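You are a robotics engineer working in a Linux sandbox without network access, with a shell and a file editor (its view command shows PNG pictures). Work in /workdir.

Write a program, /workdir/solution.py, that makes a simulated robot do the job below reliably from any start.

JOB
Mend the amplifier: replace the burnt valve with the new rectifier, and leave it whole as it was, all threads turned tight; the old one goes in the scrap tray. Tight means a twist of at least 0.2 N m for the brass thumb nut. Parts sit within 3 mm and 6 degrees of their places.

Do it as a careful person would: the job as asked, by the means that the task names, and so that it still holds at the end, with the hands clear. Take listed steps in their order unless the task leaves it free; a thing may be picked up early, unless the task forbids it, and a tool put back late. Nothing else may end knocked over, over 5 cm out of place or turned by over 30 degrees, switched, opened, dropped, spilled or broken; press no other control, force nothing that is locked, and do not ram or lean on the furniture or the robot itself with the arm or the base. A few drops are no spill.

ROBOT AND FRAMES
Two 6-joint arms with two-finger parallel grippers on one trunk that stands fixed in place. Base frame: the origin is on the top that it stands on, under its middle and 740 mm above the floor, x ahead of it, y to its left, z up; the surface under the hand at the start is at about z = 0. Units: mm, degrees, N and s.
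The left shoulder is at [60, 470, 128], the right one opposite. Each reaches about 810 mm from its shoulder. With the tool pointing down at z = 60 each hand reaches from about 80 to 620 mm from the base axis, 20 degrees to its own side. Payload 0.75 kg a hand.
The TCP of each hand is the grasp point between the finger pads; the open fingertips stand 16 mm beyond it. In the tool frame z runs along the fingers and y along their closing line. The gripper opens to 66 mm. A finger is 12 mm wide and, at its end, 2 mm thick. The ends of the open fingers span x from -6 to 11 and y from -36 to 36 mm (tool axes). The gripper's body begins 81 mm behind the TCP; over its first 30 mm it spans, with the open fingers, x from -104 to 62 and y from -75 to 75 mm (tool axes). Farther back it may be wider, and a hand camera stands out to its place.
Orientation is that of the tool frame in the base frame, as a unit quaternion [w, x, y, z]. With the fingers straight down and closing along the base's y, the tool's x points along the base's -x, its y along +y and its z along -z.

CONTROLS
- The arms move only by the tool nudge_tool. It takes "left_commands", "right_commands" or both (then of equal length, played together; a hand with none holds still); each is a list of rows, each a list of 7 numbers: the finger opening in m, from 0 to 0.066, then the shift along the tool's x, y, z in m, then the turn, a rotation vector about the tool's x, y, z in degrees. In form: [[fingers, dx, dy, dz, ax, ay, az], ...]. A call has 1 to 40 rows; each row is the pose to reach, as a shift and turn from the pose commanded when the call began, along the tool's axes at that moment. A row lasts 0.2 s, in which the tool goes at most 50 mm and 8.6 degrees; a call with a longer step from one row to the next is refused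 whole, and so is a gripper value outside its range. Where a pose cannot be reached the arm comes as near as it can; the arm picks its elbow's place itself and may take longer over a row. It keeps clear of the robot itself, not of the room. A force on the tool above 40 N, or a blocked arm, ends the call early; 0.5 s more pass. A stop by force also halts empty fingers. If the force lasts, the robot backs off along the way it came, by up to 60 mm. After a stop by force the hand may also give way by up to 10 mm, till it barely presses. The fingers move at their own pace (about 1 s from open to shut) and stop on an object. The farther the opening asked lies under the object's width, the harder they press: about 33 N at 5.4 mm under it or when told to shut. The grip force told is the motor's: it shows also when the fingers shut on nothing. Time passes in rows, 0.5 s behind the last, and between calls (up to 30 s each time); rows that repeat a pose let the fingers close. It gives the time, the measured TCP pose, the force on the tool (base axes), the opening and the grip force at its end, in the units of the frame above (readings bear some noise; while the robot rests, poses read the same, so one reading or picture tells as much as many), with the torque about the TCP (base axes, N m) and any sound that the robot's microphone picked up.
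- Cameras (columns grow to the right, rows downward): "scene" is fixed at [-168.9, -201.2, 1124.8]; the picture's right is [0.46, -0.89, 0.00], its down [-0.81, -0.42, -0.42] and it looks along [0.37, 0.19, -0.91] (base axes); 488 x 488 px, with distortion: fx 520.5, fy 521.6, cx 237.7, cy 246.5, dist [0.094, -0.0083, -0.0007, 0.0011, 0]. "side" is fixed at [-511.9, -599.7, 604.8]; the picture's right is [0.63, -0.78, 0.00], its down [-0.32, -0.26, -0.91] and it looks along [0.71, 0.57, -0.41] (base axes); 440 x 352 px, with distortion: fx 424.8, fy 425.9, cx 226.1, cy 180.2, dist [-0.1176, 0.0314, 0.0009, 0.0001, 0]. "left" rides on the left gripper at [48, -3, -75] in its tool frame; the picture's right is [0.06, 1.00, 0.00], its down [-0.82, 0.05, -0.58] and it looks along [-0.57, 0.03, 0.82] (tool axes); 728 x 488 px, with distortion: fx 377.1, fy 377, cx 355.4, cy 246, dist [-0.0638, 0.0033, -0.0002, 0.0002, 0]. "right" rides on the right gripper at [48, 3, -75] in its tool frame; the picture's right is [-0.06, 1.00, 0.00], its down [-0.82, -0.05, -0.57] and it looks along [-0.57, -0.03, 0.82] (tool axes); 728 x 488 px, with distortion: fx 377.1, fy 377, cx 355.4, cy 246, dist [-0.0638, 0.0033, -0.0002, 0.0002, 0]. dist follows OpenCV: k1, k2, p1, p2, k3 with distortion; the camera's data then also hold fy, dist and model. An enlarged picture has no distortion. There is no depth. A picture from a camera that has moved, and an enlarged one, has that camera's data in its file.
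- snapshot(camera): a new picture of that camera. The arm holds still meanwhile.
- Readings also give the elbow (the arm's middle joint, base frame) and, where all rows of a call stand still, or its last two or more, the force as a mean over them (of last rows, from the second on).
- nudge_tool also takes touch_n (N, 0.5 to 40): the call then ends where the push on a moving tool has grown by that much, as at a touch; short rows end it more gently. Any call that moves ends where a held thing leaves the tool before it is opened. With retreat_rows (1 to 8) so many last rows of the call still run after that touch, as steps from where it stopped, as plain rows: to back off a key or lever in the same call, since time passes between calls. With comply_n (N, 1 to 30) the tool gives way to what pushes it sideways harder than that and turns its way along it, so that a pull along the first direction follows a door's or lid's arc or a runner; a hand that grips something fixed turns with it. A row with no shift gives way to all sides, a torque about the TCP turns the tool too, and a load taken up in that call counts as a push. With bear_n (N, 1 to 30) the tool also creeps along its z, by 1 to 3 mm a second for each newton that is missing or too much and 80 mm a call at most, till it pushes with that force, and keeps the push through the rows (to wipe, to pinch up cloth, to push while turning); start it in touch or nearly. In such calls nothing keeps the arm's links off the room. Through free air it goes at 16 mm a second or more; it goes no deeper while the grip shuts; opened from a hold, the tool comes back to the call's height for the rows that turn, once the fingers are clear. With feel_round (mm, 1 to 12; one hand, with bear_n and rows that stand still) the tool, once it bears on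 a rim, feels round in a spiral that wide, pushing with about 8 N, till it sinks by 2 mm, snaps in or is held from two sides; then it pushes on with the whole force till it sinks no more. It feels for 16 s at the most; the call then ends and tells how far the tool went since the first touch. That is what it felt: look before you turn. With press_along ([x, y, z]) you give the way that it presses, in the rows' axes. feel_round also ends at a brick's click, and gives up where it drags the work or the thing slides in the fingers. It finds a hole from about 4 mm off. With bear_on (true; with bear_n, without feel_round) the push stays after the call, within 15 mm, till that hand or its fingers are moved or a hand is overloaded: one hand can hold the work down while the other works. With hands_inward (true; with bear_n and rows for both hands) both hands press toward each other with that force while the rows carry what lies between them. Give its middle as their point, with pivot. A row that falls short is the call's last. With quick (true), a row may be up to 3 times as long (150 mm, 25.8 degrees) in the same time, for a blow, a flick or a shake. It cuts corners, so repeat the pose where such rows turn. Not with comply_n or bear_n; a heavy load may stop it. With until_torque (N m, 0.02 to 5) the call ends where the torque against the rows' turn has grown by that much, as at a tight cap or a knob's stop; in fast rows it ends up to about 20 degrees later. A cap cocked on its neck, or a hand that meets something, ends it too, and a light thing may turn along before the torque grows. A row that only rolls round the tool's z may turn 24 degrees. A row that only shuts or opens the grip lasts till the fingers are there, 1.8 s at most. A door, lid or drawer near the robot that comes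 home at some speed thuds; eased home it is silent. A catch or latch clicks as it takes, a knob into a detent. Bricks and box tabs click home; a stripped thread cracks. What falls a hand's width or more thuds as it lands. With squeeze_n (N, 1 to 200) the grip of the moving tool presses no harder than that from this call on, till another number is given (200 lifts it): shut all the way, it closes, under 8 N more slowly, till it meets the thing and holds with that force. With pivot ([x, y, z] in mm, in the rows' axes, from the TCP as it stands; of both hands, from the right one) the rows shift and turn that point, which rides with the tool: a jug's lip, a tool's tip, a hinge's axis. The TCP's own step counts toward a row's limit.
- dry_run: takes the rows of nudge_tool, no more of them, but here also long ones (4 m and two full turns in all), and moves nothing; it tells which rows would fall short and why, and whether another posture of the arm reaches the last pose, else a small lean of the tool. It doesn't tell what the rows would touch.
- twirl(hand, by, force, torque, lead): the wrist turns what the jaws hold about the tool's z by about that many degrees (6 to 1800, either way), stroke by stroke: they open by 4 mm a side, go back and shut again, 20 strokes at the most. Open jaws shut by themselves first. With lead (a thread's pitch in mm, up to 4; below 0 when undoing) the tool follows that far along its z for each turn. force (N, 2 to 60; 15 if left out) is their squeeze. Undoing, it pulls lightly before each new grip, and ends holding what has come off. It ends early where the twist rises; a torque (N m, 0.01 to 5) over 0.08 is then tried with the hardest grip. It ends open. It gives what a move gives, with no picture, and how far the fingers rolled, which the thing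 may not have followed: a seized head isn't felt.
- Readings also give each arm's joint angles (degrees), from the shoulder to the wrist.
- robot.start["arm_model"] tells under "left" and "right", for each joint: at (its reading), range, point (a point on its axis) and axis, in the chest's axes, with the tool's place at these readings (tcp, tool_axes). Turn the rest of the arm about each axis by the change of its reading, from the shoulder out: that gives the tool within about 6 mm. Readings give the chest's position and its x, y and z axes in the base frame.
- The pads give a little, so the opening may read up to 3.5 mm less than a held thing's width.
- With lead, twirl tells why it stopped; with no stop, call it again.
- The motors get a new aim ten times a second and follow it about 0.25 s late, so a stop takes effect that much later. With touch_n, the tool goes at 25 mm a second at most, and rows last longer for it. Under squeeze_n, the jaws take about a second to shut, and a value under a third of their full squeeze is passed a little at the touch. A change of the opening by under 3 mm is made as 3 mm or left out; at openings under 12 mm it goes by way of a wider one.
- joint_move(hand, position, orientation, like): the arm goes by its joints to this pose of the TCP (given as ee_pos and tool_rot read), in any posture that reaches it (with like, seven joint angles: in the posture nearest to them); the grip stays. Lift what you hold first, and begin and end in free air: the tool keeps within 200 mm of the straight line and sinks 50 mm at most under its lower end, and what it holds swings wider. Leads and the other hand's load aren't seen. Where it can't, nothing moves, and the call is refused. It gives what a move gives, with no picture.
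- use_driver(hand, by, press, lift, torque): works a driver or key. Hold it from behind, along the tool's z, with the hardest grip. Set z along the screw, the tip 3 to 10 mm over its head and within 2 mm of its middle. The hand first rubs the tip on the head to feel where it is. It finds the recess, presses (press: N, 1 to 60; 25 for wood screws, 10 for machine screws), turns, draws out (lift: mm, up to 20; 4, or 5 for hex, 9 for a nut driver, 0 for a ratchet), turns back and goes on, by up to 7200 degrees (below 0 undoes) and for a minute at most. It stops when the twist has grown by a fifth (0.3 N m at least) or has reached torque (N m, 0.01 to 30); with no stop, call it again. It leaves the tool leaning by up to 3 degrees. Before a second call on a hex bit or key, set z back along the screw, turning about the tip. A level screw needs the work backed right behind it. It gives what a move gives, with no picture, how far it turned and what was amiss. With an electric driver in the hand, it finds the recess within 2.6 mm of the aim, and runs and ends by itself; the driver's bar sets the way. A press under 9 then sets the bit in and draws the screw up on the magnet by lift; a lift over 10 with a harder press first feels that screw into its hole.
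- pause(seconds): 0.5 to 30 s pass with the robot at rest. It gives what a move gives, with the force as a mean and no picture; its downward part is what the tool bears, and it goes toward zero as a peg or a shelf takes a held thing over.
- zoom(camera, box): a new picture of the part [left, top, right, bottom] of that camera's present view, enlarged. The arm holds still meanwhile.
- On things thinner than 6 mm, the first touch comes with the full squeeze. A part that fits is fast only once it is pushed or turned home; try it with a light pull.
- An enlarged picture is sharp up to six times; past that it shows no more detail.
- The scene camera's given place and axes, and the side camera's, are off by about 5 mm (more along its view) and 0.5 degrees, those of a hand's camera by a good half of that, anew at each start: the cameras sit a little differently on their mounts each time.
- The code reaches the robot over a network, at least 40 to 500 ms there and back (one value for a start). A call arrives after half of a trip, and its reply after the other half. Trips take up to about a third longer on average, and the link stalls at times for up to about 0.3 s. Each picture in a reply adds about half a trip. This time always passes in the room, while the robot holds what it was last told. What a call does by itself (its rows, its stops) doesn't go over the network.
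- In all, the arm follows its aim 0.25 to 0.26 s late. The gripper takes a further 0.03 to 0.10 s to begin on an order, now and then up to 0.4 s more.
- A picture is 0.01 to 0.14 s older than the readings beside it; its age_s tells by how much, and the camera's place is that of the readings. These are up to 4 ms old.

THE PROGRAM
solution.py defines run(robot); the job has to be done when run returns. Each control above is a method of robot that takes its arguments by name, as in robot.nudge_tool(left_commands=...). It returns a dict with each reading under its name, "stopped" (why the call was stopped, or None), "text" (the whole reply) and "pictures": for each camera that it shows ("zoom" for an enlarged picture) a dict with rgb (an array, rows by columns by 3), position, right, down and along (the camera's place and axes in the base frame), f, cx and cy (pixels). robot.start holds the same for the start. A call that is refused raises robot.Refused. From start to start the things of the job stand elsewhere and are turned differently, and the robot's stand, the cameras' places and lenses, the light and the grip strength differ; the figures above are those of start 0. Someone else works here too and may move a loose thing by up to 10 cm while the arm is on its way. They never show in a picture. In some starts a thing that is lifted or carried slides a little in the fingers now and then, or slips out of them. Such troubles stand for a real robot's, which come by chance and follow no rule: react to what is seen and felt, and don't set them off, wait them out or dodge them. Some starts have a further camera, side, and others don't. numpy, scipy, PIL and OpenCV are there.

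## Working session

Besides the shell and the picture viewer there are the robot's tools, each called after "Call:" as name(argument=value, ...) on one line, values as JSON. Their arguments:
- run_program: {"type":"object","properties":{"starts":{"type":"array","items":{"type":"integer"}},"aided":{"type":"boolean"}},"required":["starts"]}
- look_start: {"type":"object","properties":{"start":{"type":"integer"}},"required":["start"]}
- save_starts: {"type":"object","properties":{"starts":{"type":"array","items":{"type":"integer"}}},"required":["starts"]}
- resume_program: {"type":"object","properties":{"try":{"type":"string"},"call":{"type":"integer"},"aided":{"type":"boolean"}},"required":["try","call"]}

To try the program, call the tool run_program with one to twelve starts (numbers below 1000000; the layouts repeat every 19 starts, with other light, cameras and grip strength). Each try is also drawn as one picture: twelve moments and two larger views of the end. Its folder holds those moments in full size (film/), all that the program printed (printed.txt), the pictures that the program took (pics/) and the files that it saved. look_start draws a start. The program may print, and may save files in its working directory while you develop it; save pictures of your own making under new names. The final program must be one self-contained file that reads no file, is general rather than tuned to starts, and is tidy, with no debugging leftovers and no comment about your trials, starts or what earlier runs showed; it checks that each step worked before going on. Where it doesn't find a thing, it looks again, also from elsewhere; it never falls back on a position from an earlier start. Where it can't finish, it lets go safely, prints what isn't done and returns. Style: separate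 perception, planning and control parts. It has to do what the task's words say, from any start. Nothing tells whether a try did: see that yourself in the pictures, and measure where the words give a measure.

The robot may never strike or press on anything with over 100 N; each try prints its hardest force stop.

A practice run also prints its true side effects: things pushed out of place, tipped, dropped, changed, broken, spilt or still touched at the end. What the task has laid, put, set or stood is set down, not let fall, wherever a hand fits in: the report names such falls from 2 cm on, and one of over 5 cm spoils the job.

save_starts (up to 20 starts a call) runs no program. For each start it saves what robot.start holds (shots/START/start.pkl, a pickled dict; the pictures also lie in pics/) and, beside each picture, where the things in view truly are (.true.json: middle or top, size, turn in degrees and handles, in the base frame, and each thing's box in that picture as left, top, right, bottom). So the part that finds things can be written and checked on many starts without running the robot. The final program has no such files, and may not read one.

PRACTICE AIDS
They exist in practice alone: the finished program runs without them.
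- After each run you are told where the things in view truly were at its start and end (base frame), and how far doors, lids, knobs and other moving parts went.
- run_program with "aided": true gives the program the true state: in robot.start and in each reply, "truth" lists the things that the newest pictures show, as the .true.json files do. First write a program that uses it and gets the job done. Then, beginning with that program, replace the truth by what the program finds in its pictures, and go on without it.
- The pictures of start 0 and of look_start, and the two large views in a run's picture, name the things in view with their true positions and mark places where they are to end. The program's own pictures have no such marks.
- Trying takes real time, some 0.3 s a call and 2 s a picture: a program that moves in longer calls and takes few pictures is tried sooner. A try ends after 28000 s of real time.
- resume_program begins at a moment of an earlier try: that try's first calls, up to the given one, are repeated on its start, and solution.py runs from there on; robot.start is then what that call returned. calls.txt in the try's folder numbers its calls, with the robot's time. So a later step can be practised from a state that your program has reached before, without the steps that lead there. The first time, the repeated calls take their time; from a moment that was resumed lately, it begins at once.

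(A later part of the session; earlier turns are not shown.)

```bash
cd /workdir; cat src/20_models* src/30_find*
```

```text
# ======================================================================================
# Perception: the shapes of the things
# ======================================================================================

DECK_Z = 50.0
STUD_Y = 112.0
NUT_RADIUS, NUT_HEIGHT = 13.0, 13.0
NUT_SEAT_Z, THREAD_TOP, STUD_TOP = 53.0, 59.0, 62.0
CHASSIS = ((-45, -140, 8), (125, 140, DECK_Z))
CAGE = ((-26.8, -74.7, DECK_Z), (26.8, 74.7, 156))
FLANGES = [((-16, -126.8, DECK_Z), (16, -74.7, 53)), ((-16, 74.7, DECK_Z), (16, 126.8, 53))]
CORES = [((78.2, -112.8, DECK_Z), (105.9, -37.1, 112)), ((78.2, 37.1, DECK_Z), (105.9, 112.8, 112))]
BELLS = [((66, -107, 49), (119, -43, 107)), ((66, 43, 49), (119, 107, 107))]
CAPACITOR = ((79, -16, DECK_Z), (111, 16, 108))
SOCKET_Y, SOCKET_Z = 46.0, 64.0
SOCKETS = [((-16, y - 16, DECK_Z), (16, y + 16, SOCKET_Z)) for y in (-SOCKET_Y, 0, SOCKET_Y)]

# A valve's frame has its origin between the pin tips, z toward the dome and its stripe at -x.
PIN_LENGTH, BASE_TOP, SHOULDER, VALVE_LENGTH = 12.0, 36.3, 80.0, 94.0
BASE_RADIUS, GLASS_RADIUS = 14.9, 14.1

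TRAY, TRAY_FLOOR = ((-55, -75, 0), (55, 75, 30)), 4.0
TRAY_WALLS = [((-55, -75, 0), (-51, 75, 30)), ((51, -75, 0), (55, 75, 30)),
              ((-55, -75, 0), (55, -71, 30)), ((-55, 71, 0), (55, 75, 30))]
STAND = ((-35, -35, 0), (35, 35, 18))
# The leaflet's frame has its origin in the middle of its foot; its face leans back.
LEAFLET, LEAFLET_LEAN = ((0, -210, 0), (120, 210, 300)), pose(axes=turn([0, 28, 0]))

# Colours as ranges of hue, saturation and value.
MAT = (130, 205), (0.16, 1), (0.06, 1)
RED = (-14, 13), (0.45, 1), (0.12, 1)
BROWN = (9, 31), (0.38, 1), (0.12, 1)
WOOD = (24, 46), (0.33, 1), (0.2, 1)
BRASS = (36, 66), (0.4, 1), (0.15, 1)
GLARE = (0, 360), (0, 1), (0.96, 1)
PAPER = (0, 110), (0, 0.3), (0.4, 1)


def seated_valve(socket):
    return pose((0, socket * SOCKET_Y, SOCKET_Z - PIN_LENGTH))


def on_stud(end, z):
    return pose((0, end * STUD_Y, z))


def ground(point):
    """The height of what a thing at this place would lie on."""
    (x0, y0, _), (x1, y1, _) = CHASSIS
    return DECK_Z if x0 < point[0] < x1 and y0 < point[1] < y1 else 0.0


def cage_model(eye):
    rows = [box_edges(CAGE, eye, 1, spacing=3)]
    for flange in FLANGES:
        edges = box_edges(flange, eye, 1, spacing=2)
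        rows.append(edges[abs(edges[:, 1]) > CAGE[1][1] + 1])
    return np.vstack(rows), [CAGE] + FLANGES


def box_model(box):
    """A box that is lighter than what is around it."""
    return lambda eye: (box_edges(box, eye, -1), [])


def leaflet_model(eye):
    half = LEAFLET[1][1]
    rows = [line_edges((0, -half, 0), (0, half, 0), -EX, -1, 60)]
    for end in (-1, 1):
        rows.append(line_edges((0, end * half, 0), carry(LEAFLET_LEAN, (0, end * half, 170)), end * EY, -1, 24))
    return np.vstack(rows), []


def nut_model(eye):
    """A thumb nut whose underside lies at the origin: its top's rim and its bore."""
    top = NUT_HEIGHT * EZ
    return np.vstack([ring_edges(top, NUT_RADIUS - 0.35, 0, 48), ring_edges(top, 3.2, 1, 24)]), []


def base_model(eye):
    """A valve's base: its flanks, and its two rims as far as they show."""
    rows = [flank_edges((0, 0), BASE_RADIUS, PIN_LENGTH + 1, BASE_TOP - 1, eye, 0, 12)]
    for z in (PIN_LENGTH, BASE_TOP):
        rim = ring_edges((0, 0, z), BASE_RADIUS, 0, 60)
        rows.append(rim[(rim[:, 6:9] * unit(eye - rim[:, :3])).sum(1) > 0.05])
    return np.vstack(rows), []


def valve_model(eye):
    """A valve's base, the flanks of its glass and the outline of its dome."""
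    middle = SHOULDER * EZ
    sight = unit(eye - middle)
    near = GLASS_RADIUS / np.linalg.norm(eye - middle)
    side = unit(np.cross(sight, EZ))
    around = np.array([turn(sight * angle) @ side for angle in range(0, 360, 10)])
    out = around * np.sqrt(max(1 - near ** 2, 0)) + near * sight
    dome = edge_rows(middle + GLASS_RADIUS * out, np.cross(sight, around), out, 0)
    glass = flank_edges((0, 0), GLASS_RADIUS, BASE_TOP + 4, SHOULDER, eye, 0, 14)
    return np.vstack([base_model(eye)[0], glass, dome[out[:, 2] > 0]]), []


class Amplifier:
    """The amplifier with the parts that are on it at present."""

    def __init__(self):
        self.cage = np.eye(4)
        self.nuts = {1: NUT_SEAT_Z, -1: NUT_SEAT_Z}
        self.valves = {-1, 0, 1}

    def __call__(self, eye):
        rows = [box_edges(CHASSIS, eye, 0, 2.0, 5.0, True), ring_edges((95, 0, 109.6), 16.4)]
        rows += [box_edges(core, eye, 1) for core in CORES]
        boxes = [((-44, -139, 0), (124, 139, 49.5)), CAPACITOR] + CORES + BELLS
        if self.cage is not None:
            edges, solids = cage_model(eye)
            rows.append(np.c_[carry(self.cage, edges[:, :3]), edges[:, 3:]])
            boxes += solids
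        else:
            rows += [box_edges(socket, eye, 0, 0.0, 2.0, True) for socket in SOCKETS]
            boxes += SOCKETS + [((-14, k * SOCKET_Y - 14, SOCKET_Z), (14, k * SOCKET_Y + 14, 143)) for k in self.valves]
        for end, z in self.nuts.items():
            boxes.append(((-13, end * STUD_Y - 13, z), (13, end * STUD_Y + 13, z + NUT_HEIGHT)))
        return np.vstack(rows), boxes


def finger_model(opening):
    """The outlines of both fingers that a hand camera sees, in the tool frame."""
    rows = []
    for sign in (-1, 1):
        def at(x, y, z):
            return np.array([x, sign * (y + opening / 2), z])
        inward = -sign * EY
        rows += [line_edges(at(8.4, 0, 16), at(0.6, -0.08, 16), inward, 1, 8),
                 line_edges(at(-1.4, 0.05, 14.8), at(-21.6, 5.7, -40), inward, 1, 25),
                 line_edges(at(9.6, 0.1, 15.3), at(16.5, 15.9, -20), EX, 1, 20)]
    rows = np.vstack(rows)
    return lambda eye: (rows, [])


def finger_hulls(opening):
    blade = [(10.5, 0, 16), (-1, 0, 16), (-1, 2, 16), (10, 2, 16), (-22, 5, -40), (-21, 24, -40),
             (21, 24, -40), (23, 2, -42)]
    root = [(23, 2, -42), (33, 2, -53), (35, 28, -56), (21, 24, -40), (-22, 5, -40), (-27, 6, -56),
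            (-27, 28, -56), (20, 2, -62), (20, 28, -62)]
    return [(np.array(part, float) + [0, opening / 2, 0]) * [1, sign, 1]
            for part in (blade, root) for sign in (-1, 1)]



# ======================================================================================
# Perception: finding the things
# ======================================================================================

def find_amplifier(views):
    """The bench frame in the base frame, as fixed cameras show it; None if they do not."""
    amplifier, found = Amplifier(), []
    for view in views:
        guesses = search_places([view], amplifier, np.array([220.0, 0, 0]), (200, 240), np.arange(-40.0, 41, 5), 8)
        for guess in itertools.islice(guesses, 4):
            fit = fit_edges([view], amplifier, lambda x: guess @ step(x), [15, 15, 3, 0.5, 0.5, 4], (6, 4, 3, 2))
            if fit.good(0.62, 200):
                found.append(step_of(guess @ step(fit.x)))
                break
    return step(np.mean(found, 0) * [1, 1, 0, 0, 0, 1]) if found else None


def find_leaflet(view):
    """The pose of the leaflet's face, or None."""
    foot = find_outline([view.painted(PAPER)], leaflet_model, np.array([200.0, 250, 0]), (130, 260),
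                        np.arange(-30.0, 31, 5), 50)
    return None if foot is None else foot @ LEAFLET_LEAN


def share_of(view, colours, points):
    """The share of these points at which the view has one of the colours."""
    return float(sample(view.mask(*colours).astype(np.float32), view.pixels(points)).mean())


def valve_skin(view, valve, z0, z1):
    """Points on the side of a valve that faces the camera."""
    toward = bearing(carry(inverse(valve), view.eye))
    return carry(valve, [heading(toward + a) * GLASS_RADIUS + z * EZ
                         for a in range(-60, 61, 10) for z in np.linspace(z0, z1, 8)])


def blackness(view, valve):
    """Near 1 for a valve with black glass, near 0 for a clear one."""
    glass = view.colours(valve_skin(view, valve, 44, 66)).max(-1)
    return 1 - np.median(glass) / np.median(view.image[~view.blind].max(-1))


def find_burnt_socket(view):
    """Which socket holds the valve with a brown base and black glass; None if that is not plain."""
    marks = {}
    for socket in (-1, 0, 1):
        valve = seated_valve(socket)
        base = valve_skin(view, valve, PIN_LENGTH + 3, BASE_TOP - 3)
        marks[socket] = share_of(view, [BROWN], base) + np.clip(blackness(view, valve), 0, 0.7)
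    second, first = sorted(marks, key=marks.get)[-2:]
    return first if marks[first] > max(0.8, marks[second] + 0.3) else None


def stripe_bearing(view, valve):
    """The bearing, in the valve's frame, of the yellow stripe on its base; None if it does not show."""
    local = view.at(inverse(valve) @ view.pose)
    angles = bearing(local.eye) + np.arange(-68.0, 68.1)
    around = np.array([heading(a) for a in angles]) * (BASE_RADIUS + 0.3)
    points = around[:, None] + np.linspace(PIN_LENGTH + 5, BASE_TOP - 5, 12)[:, None] * EZ
    if local.shows(points).mean() < 0.9:
        return None
    red, green, blue = np.moveaxis(local.colours(points), -1, 0)
    yellow = np.median((np.minimum(red, green) - blue) / (red + green + blue + 10), axis=1)
    yellow -= np.median(yellow)
    peak = yellow.argmax()
    band = np.flatnonzero((yellow > yellow[peak] / 2) & (abs(np.arange(len(angles)) - peak) < 22))
    if yellow[peak] < 0.08 or not 6 <= len(band) <= 30 or band[0] == 0 or band[-1] == len(angles) - 1:
        return None
    return float(wrap(angles[band].mean()))


class Mat:
    """Where the mat has been seen bare."""

    def __init__(self):
        self.views = []

    def add(self, view):
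        self.views.append(view.painted(MAT))

    def bare(self, points):
        seen = np.zeros(np.shape(points)[:-1], bool)
        for view in self.views:
            seen |= view.shows(points) & (view.colours(points)[..., 0] > 200)
        return seen


class Part:
    """A loose thing with its last known pose; it is `lost` while that is in doubt.

    Its shape is made of boxes, rounded sideways by `radius`.  `width` is what the fingers
    read when they hold it.  Each kind has `find`, which gives its pose in a view, or None.
    """

    def __init__(self, name, model, boxes, radius=0.0, width=None):
        self.name, self.model, self.boxes, self.radius, self.width = name, model, boxes, radius, width
        core = np.vstack([box_points(box, 26) for box in boxes])
        self.points = np.vstack([core + rim for rim in disc_points(radius, 8)[:8]]) if radius else core
        self.pose, self.lost = None, True

    @property
    def middle(self):
        return carry(self.pose, (self.points.min(0) + self.points.max(0)) / 2)


class Box(Part):
    """A plain box of certain colours that stands on the mat."""

    def __init__(self, name, box, colours, walls=None):
        super().__init__(name, box_model(box), walls or [box])
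        self.colours, self.size = colours, np.subtract(box[1], box[0])

    def find(self, view):
        x, y, z = self.size
        places = view.patches(self.colours, z / 2, (0.3 * x * y, 1.9 * x * y))
        for place in places + ([] if self.pose is None else [self.middle]):
            T = find_outline([view.painted(*self.colours)], self.model, place * [1, 1, 0], (y / 3, y / 3),
                             np.arange(-90.0, 90, 6), 0.25 * (x + y))
            if T is not None:
                return T
        return None

    def stays(self, view):
        """Whether a view, which may show only a part of the box, has its colours where they belong."""
        body = carry(self.pose, box_points((self.points.min(0) - (8, 8, 0), self.points.max(0) + (8, 8, 0))))
        floor = grid_points((0, 0), 100, 10.0)
        floor = carry(self.pose, floor[(abs(floor) < self.size / 2 - 8).all(1)])
        floor, coloured = floor[view.shows(floor)], view.mask(*self.colours)
        if len(floor) < 10 or (coloured & ~view.outline(body)).sum() > 0.15 * coloured.sum():
            return False
        return share_of(view, self.colours, floor) > 0.7


class Cage(Part):
    """The valve cage; its frame is the bench frame when it is in its place."""

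    def __init__(self):
        super().__init__("valve cage", cage_model, [CAGE] + FLANGES, width=53.4)

    def find(self, view):
        last = level(self.pose)
        guesses = [self.pose, shifted(last, (ground(last[:3, 3]) - DECK_Z - last[2, 3]) * EZ)]
        for guess in itertools.chain(guesses, self.elsewhere(view)):
            T, fit = refit([view], self.model, guess, [6, 6, 4, 1.5, 1.5, 4])
            if fit.good(0.7, 70):
                return T
        return None

    def elsewhere(self, view):
        ahead = view.on_level((view.width / 2, view.height / 3), 0.0)
        yaws = bearing(self.pose[:3, 0]) + np.arange(-85.0, 86, 5)
        yield from itertools.islice(search_places([view], self.model, ahead - DECK_Z * EZ, (160, 160), yaws, 8), 3)


class Nut(Part):
    """A thumb nut; `twin` is the other one, which is not to be taken for it."""

    def __init__(self, name):
        super().__init__(name, nut_model, [((0, 0, 0), (0, 0, NUT_HEIGHT))], NUT_RADIUS, 23.3)
        self.twin = None

    def find(self, view):
        guesses = [level(self.pose)] + [pose((top[0], top[1], z)) for z in (0.0, DECK_Z) for top in view.patches(
            [BRASS, GLARE], z + 0.8 * NUT_HEIGHT, (250, 1100)) if ground(top) == z]
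        found = []
        for guess in guesses:
            T, fit = refit([view], self.model, pose(guess[:3, 3]), [4, 4, 4, 0, 0, 0], 12)
            place = T[:3, 3]
            around = place + disc_points(NUT_RADIUS + 9)[:12]
            rests = abs(place[2] - 5 - DECK_Z) < 12 if ground(place) else share_of(view, [MAT], around) > 0.4
            if fit.good(0.5, 30) and rests and np.linalg.norm(place - self.twin.pose[:3, 3]) > 20:
                found.append((fit.support - np.linalg.norm(place - self.pose[:3, 3]) / 1000, T))
        return max(found, key=lambda pair: pair[0])[1] if found else None


class Valve(Part):
    """A valve with a brown base; it is `keyed` while its pose also tells where its stripe is."""

    def __init__(self, name, burnt):
        super().__init__(name, valve_model, [((0, 0, 0), (0, 0, VALVE_LENGTH))], BASE_RADIUS, 26.7)
        self.burnt, self.keyed = burnt, False

    @property
    def upright(self):
        return self.pose[2, 2] > 0.9

    def find(self, view):
        slopes = Slopes(view, 2.0)
        brown, foreign = (view.mask(*colours).astype(np.float32) for colours in ([BROWN], [MAT, BROWN, WOOD]))

        def merit(T):
            rows, pixels, normals = seen_edges(view, self.model, T)
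            if len(rows) < 50:
                return -1.0
            base = view.pixels(valve_skin(view, T, PIN_LENGTH + 3, BASE_TOP - 3))
            glass = view.pixels(valve_skin(view, T, BASE_TOP + 5, SHOULDER))
            return slopes.score(pixels, normals, rows[:, 9]) + sample(brown, base).mean() - sample(foreign, glass).mean()

        def best(guesses, reach):
            found = [(1.7, None)]
            for guess in guesses:
                spread = [5, 5, 2, 0.5, 0.5, 0] if guess[2, 2] > 0.9 else [5, 5, 5, 5, 5, 0]
                T, fit = refit([view], self.model, guess, spread, reach)
                if fit.good(0.45, 35) and (blackness(view, T) > 0.5) == self.burnt:
                    found.append((fit.support + merit(T), T))
            return max(found, key=lambda pair: pair[0])[1]

        def guesses():
            for z in (0.0, DECK_Z):
                for base in view.patches([BROWN], z + BASE_RADIUS, (150, 1300)):
                    if ground(base) == z:
                        yield from sorted((lying_valve(base, d) for d in range(0, 360, 8)), key=merit)[-3:]
                        yield pose(view.on_level(view.pixels(base), z + 24) - 24 * EZ)

        T = None if self.pose is None else best([self.pose], 20)
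        if T is None:
            T, self.keyed = best(guesses(), 12), False
        return T


def lying_valve(base, direction):
    """The pose of a valve that lies with the middle of its base there and its dome toward a bearing."""
    axis = unit(heading(direction) - 0.03 * EZ)
    side = unit(np.cross(axis, EZ))
    return pose(base - axis * (PIN_LENGTH + BASE_TOP) / 2, np.c_[side, np.cross(axis, side), axis])
```

```bash
cd /workdir; cat src/35_plan* src/36_grips*
```

```text
# ======================================================================================
# Planning: postures, clearance and ways
# ======================================================================================

JOINTS = [0, 1, 3, 4, 5, 6]


class Chain:
    """The kinematics that the robot reports for an arm, in the base frame."""

    def __init__(self, model, chest):
        self.chest = chest
        self.zero = np.array(model["at"], float)[JOINTS]
        self.limits = np.array(model["range"], float)[JOINTS]
        self.axes = unit(np.array(model["axis"], float)[JOINTS])
        self.points = np.array(model["point"], float)[JOINTS]
        u, _, v = np.linalg.svd(np.array(model["tool_axes"], float).T)
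        self.tool = pose(model["tcp"], u @ v)

    def frames(self, q):
        """The tool's pose, and each joint's axis and a point on it."""
        T, axes, points = self.chest, [], []
        for axis, point, angle in zip(self.axes, self.points, q - self.zero):
            axes.append(T[:3, :3] @ axis)
            points.append(T[:3, :3] @ point + T[:3, 3])
            R = turn(axis * angle)
            T = T @ pose(point - R @ point, R)
        return T @ self.tool, np.array(axes), np.array(points)

    def forward(self, q):
        return self.frames(q)[0]

    def motion(self, q):
        """The tool's pose, and its shift and turn for a degree of each joint."""
        T, axes, points = self.frames(q)
        return T, np.vstack([np.radians(np.cross(axes, T[:3, 3] - points)).T, axes.T])

    def solve(self, goal):
        """The joint angles, elbow up, that reach the goal, or None."""
        axes, (shoulder, elbow, wrist) = self.axes, self.points[[1, 2, 4]]
        local = inverse(self.chest) @ goal
        upper, fore = elbow - shoulder, wrist - elbow
        reach = carry(local @ inverse(self.tool), wrist) - shoulder
        bend = (reach @ reach - upper @ upper - fore @ fore) / (2 * np.linalg.norm(upper) * np.linalg.norm(fore))
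        if abs(bend) >= 1:
            return None
        d = np.zeros(6)
        d[0] = angle_about(axes[0], wrist - shoulder, reach)
        d[2] = np.degrees(np.arccos(bend)) - angle_between(upper, fore)
        d[1] = angle_about(axes[1], upper + turn(axes[2] * d[2]) @ fore, turn(-axes[0] * d[0]) @ reach)
        rest = (turn(axes[0] * d[0]) @ turn(axes[1] * d[1]) @ turn(axes[2] * d[2])).T @ local[:3, :3]
        d[3] = angle_about(axes[3], self.tool[:3, 2], rest[:, 2])
        d[4] = angle_between(fore, rest[:, 2]) - angle_between(fore, self.tool[:3, 2])
        rest = (turn(axes[3] * d[3]) @ turn(axes[4] * d[4])).T @ rest
        d[5] = angle_about(axes[5], self.tool[:3, 0], rest[:, 0])
        T, J = self.motion(self.zero + d)
        return wrap(self.zero + d + np.linalg.solve(J.T @ J + 1e-3 * np.eye(6), J.T @ difference(goal, T)))

    def room(self, q):
        """How many degrees the posture is from a joint's stop, a straight elbow or a straight wrist."""
        if q is None:
            return -1.0
        return min((q - self.limits[:, 0]).min() - 1, (self.limits[:, 1] - q).min() - 1, q[2] - 20, q[4] - 10,
                   120 - abs(q[3]))


HAND_BODY = np.vstack([box_points(box) for box in (
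    ((-30, -75, -111), (30, 75, -81)), ((-104, -23, -135), (-55, 23, -81)), ((34, -15, -95), (62, 15, -62)))])


def hand_points(opening):
    """Points on the hand in the tool frame."""
    tips = np.vstack(finger_hulls(opening)[:2]).reshape(2, 8, 3)
    blades = [tips[:, :4] + share * (tips[:, [7, 4, 5, 6]] - tips[:, :4]) for share in (0.25, 0.5, 0.75)]
    return np.vstack([HAND_BODY, np.reshape(blades, (-1, 3))] + finger_hulls(opening))


class Room:
    """What stands on the bench, by name: a pose, boxes in that frame and a sideways rounding."""

    def __init__(self):
        self.things = {}

    def put(self, name, T, boxes, radius=0.0):
        boxes = np.array(boxes, float)
        self.things[name] = (inverse(T), boxes.mean(1), (boxes[:, 1] - boxes[:, 0]) / 2, radius)

    def take(self, name):
        self.things.pop(name, None)

    def distances(self, points, skip=()):
        """How far each point is from the nearest thing."""
        nearest = np.full(len(points), 1e3)
        for name, (back, middles, halves, radius) in self.things.items():
            if name not in skip:
                gaps = np.maximum(abs(carry(back, points)[:, None] - middles) - halves, 0)
                sideways = np.maximum(np.hypot(gaps[..., 0], gaps[..., 1]) - radius, 0)
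                nearest = np.minimum(nearest, np.hypot(sideways, gaps[..., 2]).min(1))
        return nearest


def clearance(arm, q, room, points, skip=(), floor=True):
    """How far the arm, with these points in its tool frame, is from the things and the mat."""
    T, joints = arm.true_pose(q), arm.joint_places(q)
    body = carry(T, points)
    links = np.vstack([np.linspace(joints[2], joints[4], 8), np.linspace(joints[4], carry(T, (0, 0, -125)), 3)])
    gap = min(room.distances(body, skip).min(), room.distances(links, skip).min() - 35, links[:, 2].min() - 35)
    return min(gap, body[:, 2].min() if floor else carry(T, HAND_BODY)[:, 2].min())


def joint_line(arm, first, last, pace=40.0, swing=7.5):
    """Postures, a row apart, on the straight line between two postures."""
    poses = [arm.chain.forward(q) for q in np.linspace(first, last, 7)]
    shift, angle = np.max([np.linalg.norm(difference(a, b).reshape(2, 3), axis=1) for a, b in zip(poses, poses[1:])], 0)
    return list(np.linspace(first, last, int(6 * max(shift / pace, angle / swing)) + 2)[1:])


def find_way(arm, goal, room, points, tries=600, margin=25.0):
    """A path of postures to the goal that keeps clear of everything, or None.

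    Where neither the straight way nor one over the top will do, so many random detours are tried.
    """
    start, last = arm.pose, arm.joints_for(goal)
    if arm.chain.room(last) < 0 or clearance(arm, last, room, points) <= 0:
        return None
    ends = [(T[:3, 3], clearance(arm, q, room, points) - 2) for T, q in ((start, arm.q), (goal, last))]

    def clear(q):
        place = arm.true_pose(q)[:3, 3]
        need = min([margin] + [gap + 0.15 * np.linalg.norm(place - end) for end, gap in ends])
        return clearance(arm, q, room, points) >= need

    def raised(T, by, aside=(0, 0)):
        """The pose lifted; where that is out of reach, leaning outward as well."""
        outward = np.cross(unit((T[:3, 3] - arm.shoulder) * [1, 1, 0]), EZ)
        for lean in (0, 10, 20, 35):
            q = arm.joints_for(pose(T[:3, 3] + np.r_[aside, by], turn(outward * lean) @ T[:3, :3]))
            if arm.chain.room(q) >= 0:
                return q
        return None

    def detours():
        yield []
        for rise in (30, 60, 100, 150, 200):
            top = max(start[2, 3], goal[2, 3]) + rise - 30
            yield [raised(start, rise), raised(goal, rise)]
            yield [raised(start, max(top - start[2, 3], 5)), raised(goal, max(top - goal[2, 3], 5))]
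        chance = np.random.default_rng(0)
        for k in range(tries):
            first, third = (raised(T, chance.uniform(10, 120), chance.normal(size=2) * 40) for T in (start, goal))
            between = arm.true_pose(arm.q + chance.uniform(0.3, 0.7) * (last - arm.q)) @ spin(chance.normal() * 25)
            middle = raised(between, chance.uniform(20, 200), chance.normal(size=2) * 110)
            yield [first, middle, third] if k % 3 else [first, third]

    for vias in detours():
        if all(arm.chain.room(q) >= 0 for q in vias) and all(map(clear, vias)):
            stops = [arm.q] + vias + [last]
            path = [q for a, b in zip(stops, stops[1:]) for q in joint_line(arm, a, b)]
            halves = [(q + p) / 2 for q, p in zip(path, [arm.q] + path)]
            if all(map(clear, halves[2::5] + path + halves)):
                return path
    return None


# ======================================================================================
# Planning: grips and places
# ======================================================================================

NUT_GRIP, VALVE_GRIP, CAGE_GRIP = 20.0, 72.0, 143.0  # heights of the grasp point in each part's frame
CAGE_LIFT = 110.0  # so far up, the cage is clear of the valves


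def backed(T, by):
    """The hand pose drawn back along the fingers."""
    return T @ pose((0, 0, -by))


def ease(arm, poses, room, points, skip=(), floor=True, enough=15.0):
    """How well the arm can take all these poses: above zero where it can."""
    postures = [arm.joints_for(T) for T in poses]
    joint_room = min(map(arm.chain.room, postures))
    if joint_room < 2:
        return -1.0
    gap = min(clearance(arm, q, room, points, skip, floor) for q in postures)
    return -1.0 if gap < 0.5 else float(np.sqrt(min(joint_room / 12, 1) * min(gap / enough, 1)))


def best_of(options, rate):
    """The option whose rating, less its cost, is highest, or None; options are (cost, option) pairs."""
    best, merit = None, -np.inf
    for cost, option in sorted(options, key=lambda pair: pair[0]):
        if 1 - cost <= merit:
            break
        rating = rate(option)
        if rating > 0 and rating - cost > merit:
            best, merit = option, rating - cost
    return best


def needed(plan, what):
    if plan is None:
        raise Trouble(f"found no {what}")
    return plan


def place_robot(room, arms):
    """Put the robot's own fixed parts into the room."""
    for arm in arms:
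        foot = arm.base(arm.errors) @ pose(carry(arm.chain.chest, arm.chain.points[0]) * [1, 1, 0])
        room.put(arm.side + " plate", foot, [((0, 0, 0), (0, 0, 18))], 110)
        room.put(arm.side + " drum", foot, [((0, 0, 0), (0, 0, 175))], 72)
        room.put(arm.side + " box", foot, [((-205, -60, 0), (0, 60, 60))])
    middle = blend(*[arm.base(arm.errors) for arm in arms], 0.5)
    room.put("mast foot", middle, [((0, 0, 0), (0, 0, 100))], 50)
    room.put("mast", middle @ pose((0, 0, 90), turn([0, -16, 0])), [((0, 0, 0), (0, 0, 700))], 25)


def look_pose(arm, room, point, distance, facing=None, enough=40.0):
    """A hand pose whose camera has the point at that distance: above the fingers, or beside their load."""
    point, points, options = np.asarray(point, float), arm.outline(OPEN), []
    facing = bearing(point - arm.shoulder) if facing is None else facing
    sights = [(-0.3, 0, 1)] if arm.load is None else [(-0.4, 0.5, 1), (-0.4, -0.5, 1)]
    for sight, swing, lean in itertools.product(sights, (0, 30, -30, 60, -60, 90, -90, 135, -135), (0, 12, -12, 25, 40)):
        T = hand_pose((0, 0, 0), facing + swing, lean)
        T = shifted(T, point - carry(T, arm.mount[:3, 3] + distance * unit(sight)))
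        options.append((abs(swing) / 300 + abs(lean) / 100, T))
    return best_of(options, lambda T: ease(arm, [T], room, points, enough=enough))


def mat_spots(room, mat, middle, reach, free):
    """Places within `reach` of a point where the mat is bare for `free` all round."""
    spots = grid_points(middle, reach, 25.0)
    spots = spots[room.distances(spots + 5 * EZ) >= free]
    return spots[mat.bare(spots[:, None] + disc_points(0.8 * free)).all(1)]


def stud_grip(end, z, swing):
    """The hand at a nut on its stud; the cage leaves it room to swing by 20 degrees either way."""
    return hand_pose((0, end * STUD_Y, z + NUT_GRIP), swing - 90 * end)


def nut_grip(arm, room, nut):
    """A hand pose that takes a loose nut, with the camera toward the amplifier if it can be."""
    place, points = nut.pose[:3, 3] + NUT_GRIP * EZ, hand_points(40)
    options = [(abs(swing) / 400, hand_pose(place, swing - 90 * arm.end)) for swing in range(-180, 180, 15)]
    return best_of(options, lambda T: ease(arm, [T, backed(T, 55)], room, points, [nut.name], False, 8))


def nut_place(arm, room, mat, shunned):
    """A pose for the held nut on the mat: near its stud, but away from the shunned points."""
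    stud, points, options = on_stud(arm.end, 0)[:3, 3], arm.outline(44), []
    for spot in mat_spots(room, mat, stud, 300, 45):
        crowding = sum(max(0, 150 - np.linalg.norm((spot - point)[:2])) for point in shunned)
        T = hand_pose(spot + NUT_GRIP * EZ, -90 * arm.end) @ arm.held
        options.append((np.linalg.norm(spot - stud) / 1000 + crowding / 200, shifted(level(T), -T[2, 3] * EZ)))
    return best_of(options, lambda T: ease(arm, [backed(T @ inverse(arm.held), by) for by in (0, 55)],
                                           room, points, floor=False, enough=25))


def cage_grip(arm, room, cage):
    """A hand pose, in the cage's frame, that suits both where the cage is and its place on the amplifier."""
    points = hand_points(OPEN)
    options = [(abs(lean) / 50 + (facing < 0) / 10, hand_pose(CAGE_GRIP * EZ, facing, lean))
               for facing in (90, -90) for lean in range(-20, 21, 5)]
    return best_of(options, lambda T: ease(arm, [cage.pose @ T, shifted(cage.pose @ T, 45 * EZ), T,
                                                 shifted(T, CAGE_LIFT * EZ)], room, points, [cage.name, "valves"]))


def cage_place(arm, room, mat):
    """A pose for the held cage on the mat, well clear of everything."""
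    footprint = box_points(((-45, -140, 0), (45, 140, 0)), 30)
    points, options = arm.outline(OPEN), []
    spots = grid_points(arm.shoulder, 450, 35.0)
    for yaw in (0, 30, -30, 60, -60, -90):
        prints = spots[:, None] + carry(spin(yaw), footprint)
        bare = mat.bare(prints).mean(1) > 0.97
        for spot, print_ in zip(spots[bare], prints[bare]):
            gap = room.distances(print_ + 5 * EZ).min()
            if gap > 5:
                cost = np.linalg.norm(spot) / 2000 + abs(yaw) / 600 + max(0, 50 - gap) / 100
                options.append((cost, pose(spot - DECK_Z * EZ) @ spin(yaw)))

    def rate(T):
        down, over, high = (shifted(T @ inverse(arm.held), z * EZ) for z in (0, 28, 90))
        rating = ease(arm, [down, high], room, points, floor=False, enough=30)
        return rating if rating > 0 and find_way(arm, over, room, points, tries=0) else -1.0

    return best_of(options, rate)


def socket_grip(arm, room, seat, valve):
    """A hand pose, in an upright valve's frame, that suits both where it stands and its socket."""
    points = hand_points(40)
    options = [(abs(facing) / 400 + lean / 30, hand_pose(VALVE_GRIP * EZ, facing, lean))
               for facing in range(-180, 180, 15) for lean in (0, 6, 12, 18, 24)]

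    def rate(T):
        poses = [shifted(place @ T, z * EZ) for place in (seat, valve.pose) for z in (0, 50)]
        return ease(arm, poses, room, points, [valve.name], enough=4)

    return best_of(options, rate)


def socket_porch(arm, room, seated):
    """The pose from which the hand carries a valve straight in between its neighbours, and back out."""
    options = [(rank / 20, shifted(seated, by)) for rank, by in enumerate(
        [(-55, 0, 30), (-50, 0, 60), (0, 0, 110), (-40, 0, 100), (-45, 0, 30)])]
    over, points = shifted(seated, 30 * EZ), arm.outline()
    return best_of(options, lambda T: min(ease(arm, [T], room, points),
                                          ease(arm, [blend(T, over, 0.5)], room, points, enough=2)))


def lying_grip(arm, room, part, for_standing):
    """A hand pose and an opening that take a lying valve by its glass.

    To stand the valve up afterwards, the fingers have to lean toward its pins.
    """
    valve, axis, floor, options = part.pose, part.pose[:3, 2], ground(part.middle), []
    up, points = unit(EZ - axis * axis[2]), {opening: hand_points(opening) for opening in (42, 35)}
    leans = (35, 25, 45, 15) if for_standing else (0, 15, -15, -30, 30)
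    for (rank, lean), side, along, roll, opening in itertools.product(
            enumerate(leans), (1, -1), (66, 74, 56, 46), (0, 7, -7), points):
        top = turn(axis * roll) @ up
        z, y = -turn(np.cross(top, axis) * lean) @ top, side * np.cross(top, axis)
        T = pose(carry(valve, along * EZ), np.c_[np.cross(y, z), y, z])
        tips = carry(T, [(x, k * opening / 2, 16) for x in (-6, 11) for k in (-1, 1)])
        T = backed(T, (floor + 1.5 - tips[:, 2].min()) / -z[2])
        if not for_standing or carry(inverse(valve) @ T, HAND_BODY)[:, 2].min() > 12:
            options.append((0.06 * rank + 0.01 * abs(along - 68) + 0.03 * abs(roll) + 0.03 * (42 - opening), (T, opening)))
    return best_of(options, lambda option: ease(
        arm, [option[0], backed(option[0], 50), shifted(option[0], 40 * EZ)], room, points[option[1]],
        [part.name], False, 10))


def standing_place(arm, room, mat):
    """A pose for the held valve on its pins, where it can be looked at and taken from every side."""
    if carry(inverse(arm.held), HAND_BODY)[:, 2].min() < 8:
        return None
    fingers, points, options = bearing(inverse(arm.held)[:3, 2]), hand_points(60), []
    for spot in mat_spots(room, mat, arm.shoulder, 460, 50):
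        out = spot - arm.shoulder
        for swing in (45, -45, 65, -65):
            cost = 0.002 * abs(np.linalg.norm(out[:2]) - 350) + 0.004 * abs(swing) + 0.001 * np.linalg.norm(spot)
            options.append((cost, pose(spot) @ spin(bearing(out) + swing - fingers)))

    def rate(T):
        hand, facing = T @ inverse(arm.held), bearing(T[:3, 3] - arm.shoulder)
        rating = ease(arm, [hand, shifted(hand, 30 * EZ), backed(hand, 70)], room, points, floor=False, enough=12)
        tops = [hand_pose(T[:3, 3] + z * EZ, facing + swing) for z, swing in ((72, 0), (140, 0), (72, 120), (72, -120))]
        return rating if rating < 0 else min(rating, ease(arm, tops, room, points))

    return best_of(options, rate)


def laying_way(arm, room, places, floor):
    """Hand poses that lay the held valve down, and its pose then; places are pairs of middle and bearing.

    The valve touches with its pins and, held lightly, tips over between the fingers.
    """
    grasp, tips, points, options = inverse(arm.held)[:3, 3], np.vstack(finger_hulls(30)), hand_points(44), []
    for (rank, (middle, direction)), lean in itertools.product(enumerate(places), range(-35, 46, 5)):
        hand = hand_pose((0, 0, 0), 0, lean)
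        hand = spin(direction - bearing((hand @ arm.held)[:3, 2])) @ hand
        axes = (hand @ arm.held)[:3, :3]
        rise = np.degrees(np.arcsin(axes[2, 2]))
        if not -4 < rise < 62:
            continue
        way, lowest = [], floor + 2.5 - carry(hand, tips)[:, 2].min()
        for angle in np.linspace(rise, 0, int(abs(rise) / 6) + 2):
            cos, sin = heading(angle)[:2]
            pins = middle * [1, 1, 0] - VALVE_LENGTH / 2 * heading(direction)
            pins[2] = floor + max(7 * cos, BASE_RADIUS * cos - PIN_LENGTH * sin)
            valve = pose(pins, turn(np.cross(EZ, heading(direction)) * (rise - angle)) @ axes)
            place = carry(valve, grasp)
            way.append(shifted(hand, np.r_[place[:2], max(place[2], lowest)]))
        options.append((rank / 100 + abs(rise) / 100 + abs(lean) / 200, (way, valve)))
    return best_of(options, lambda option: ease(
        arm, [shifted(option[0][0], 40 * EZ), option[0][0], option[0][-1]], room, points, floor=False, enough=8))
```

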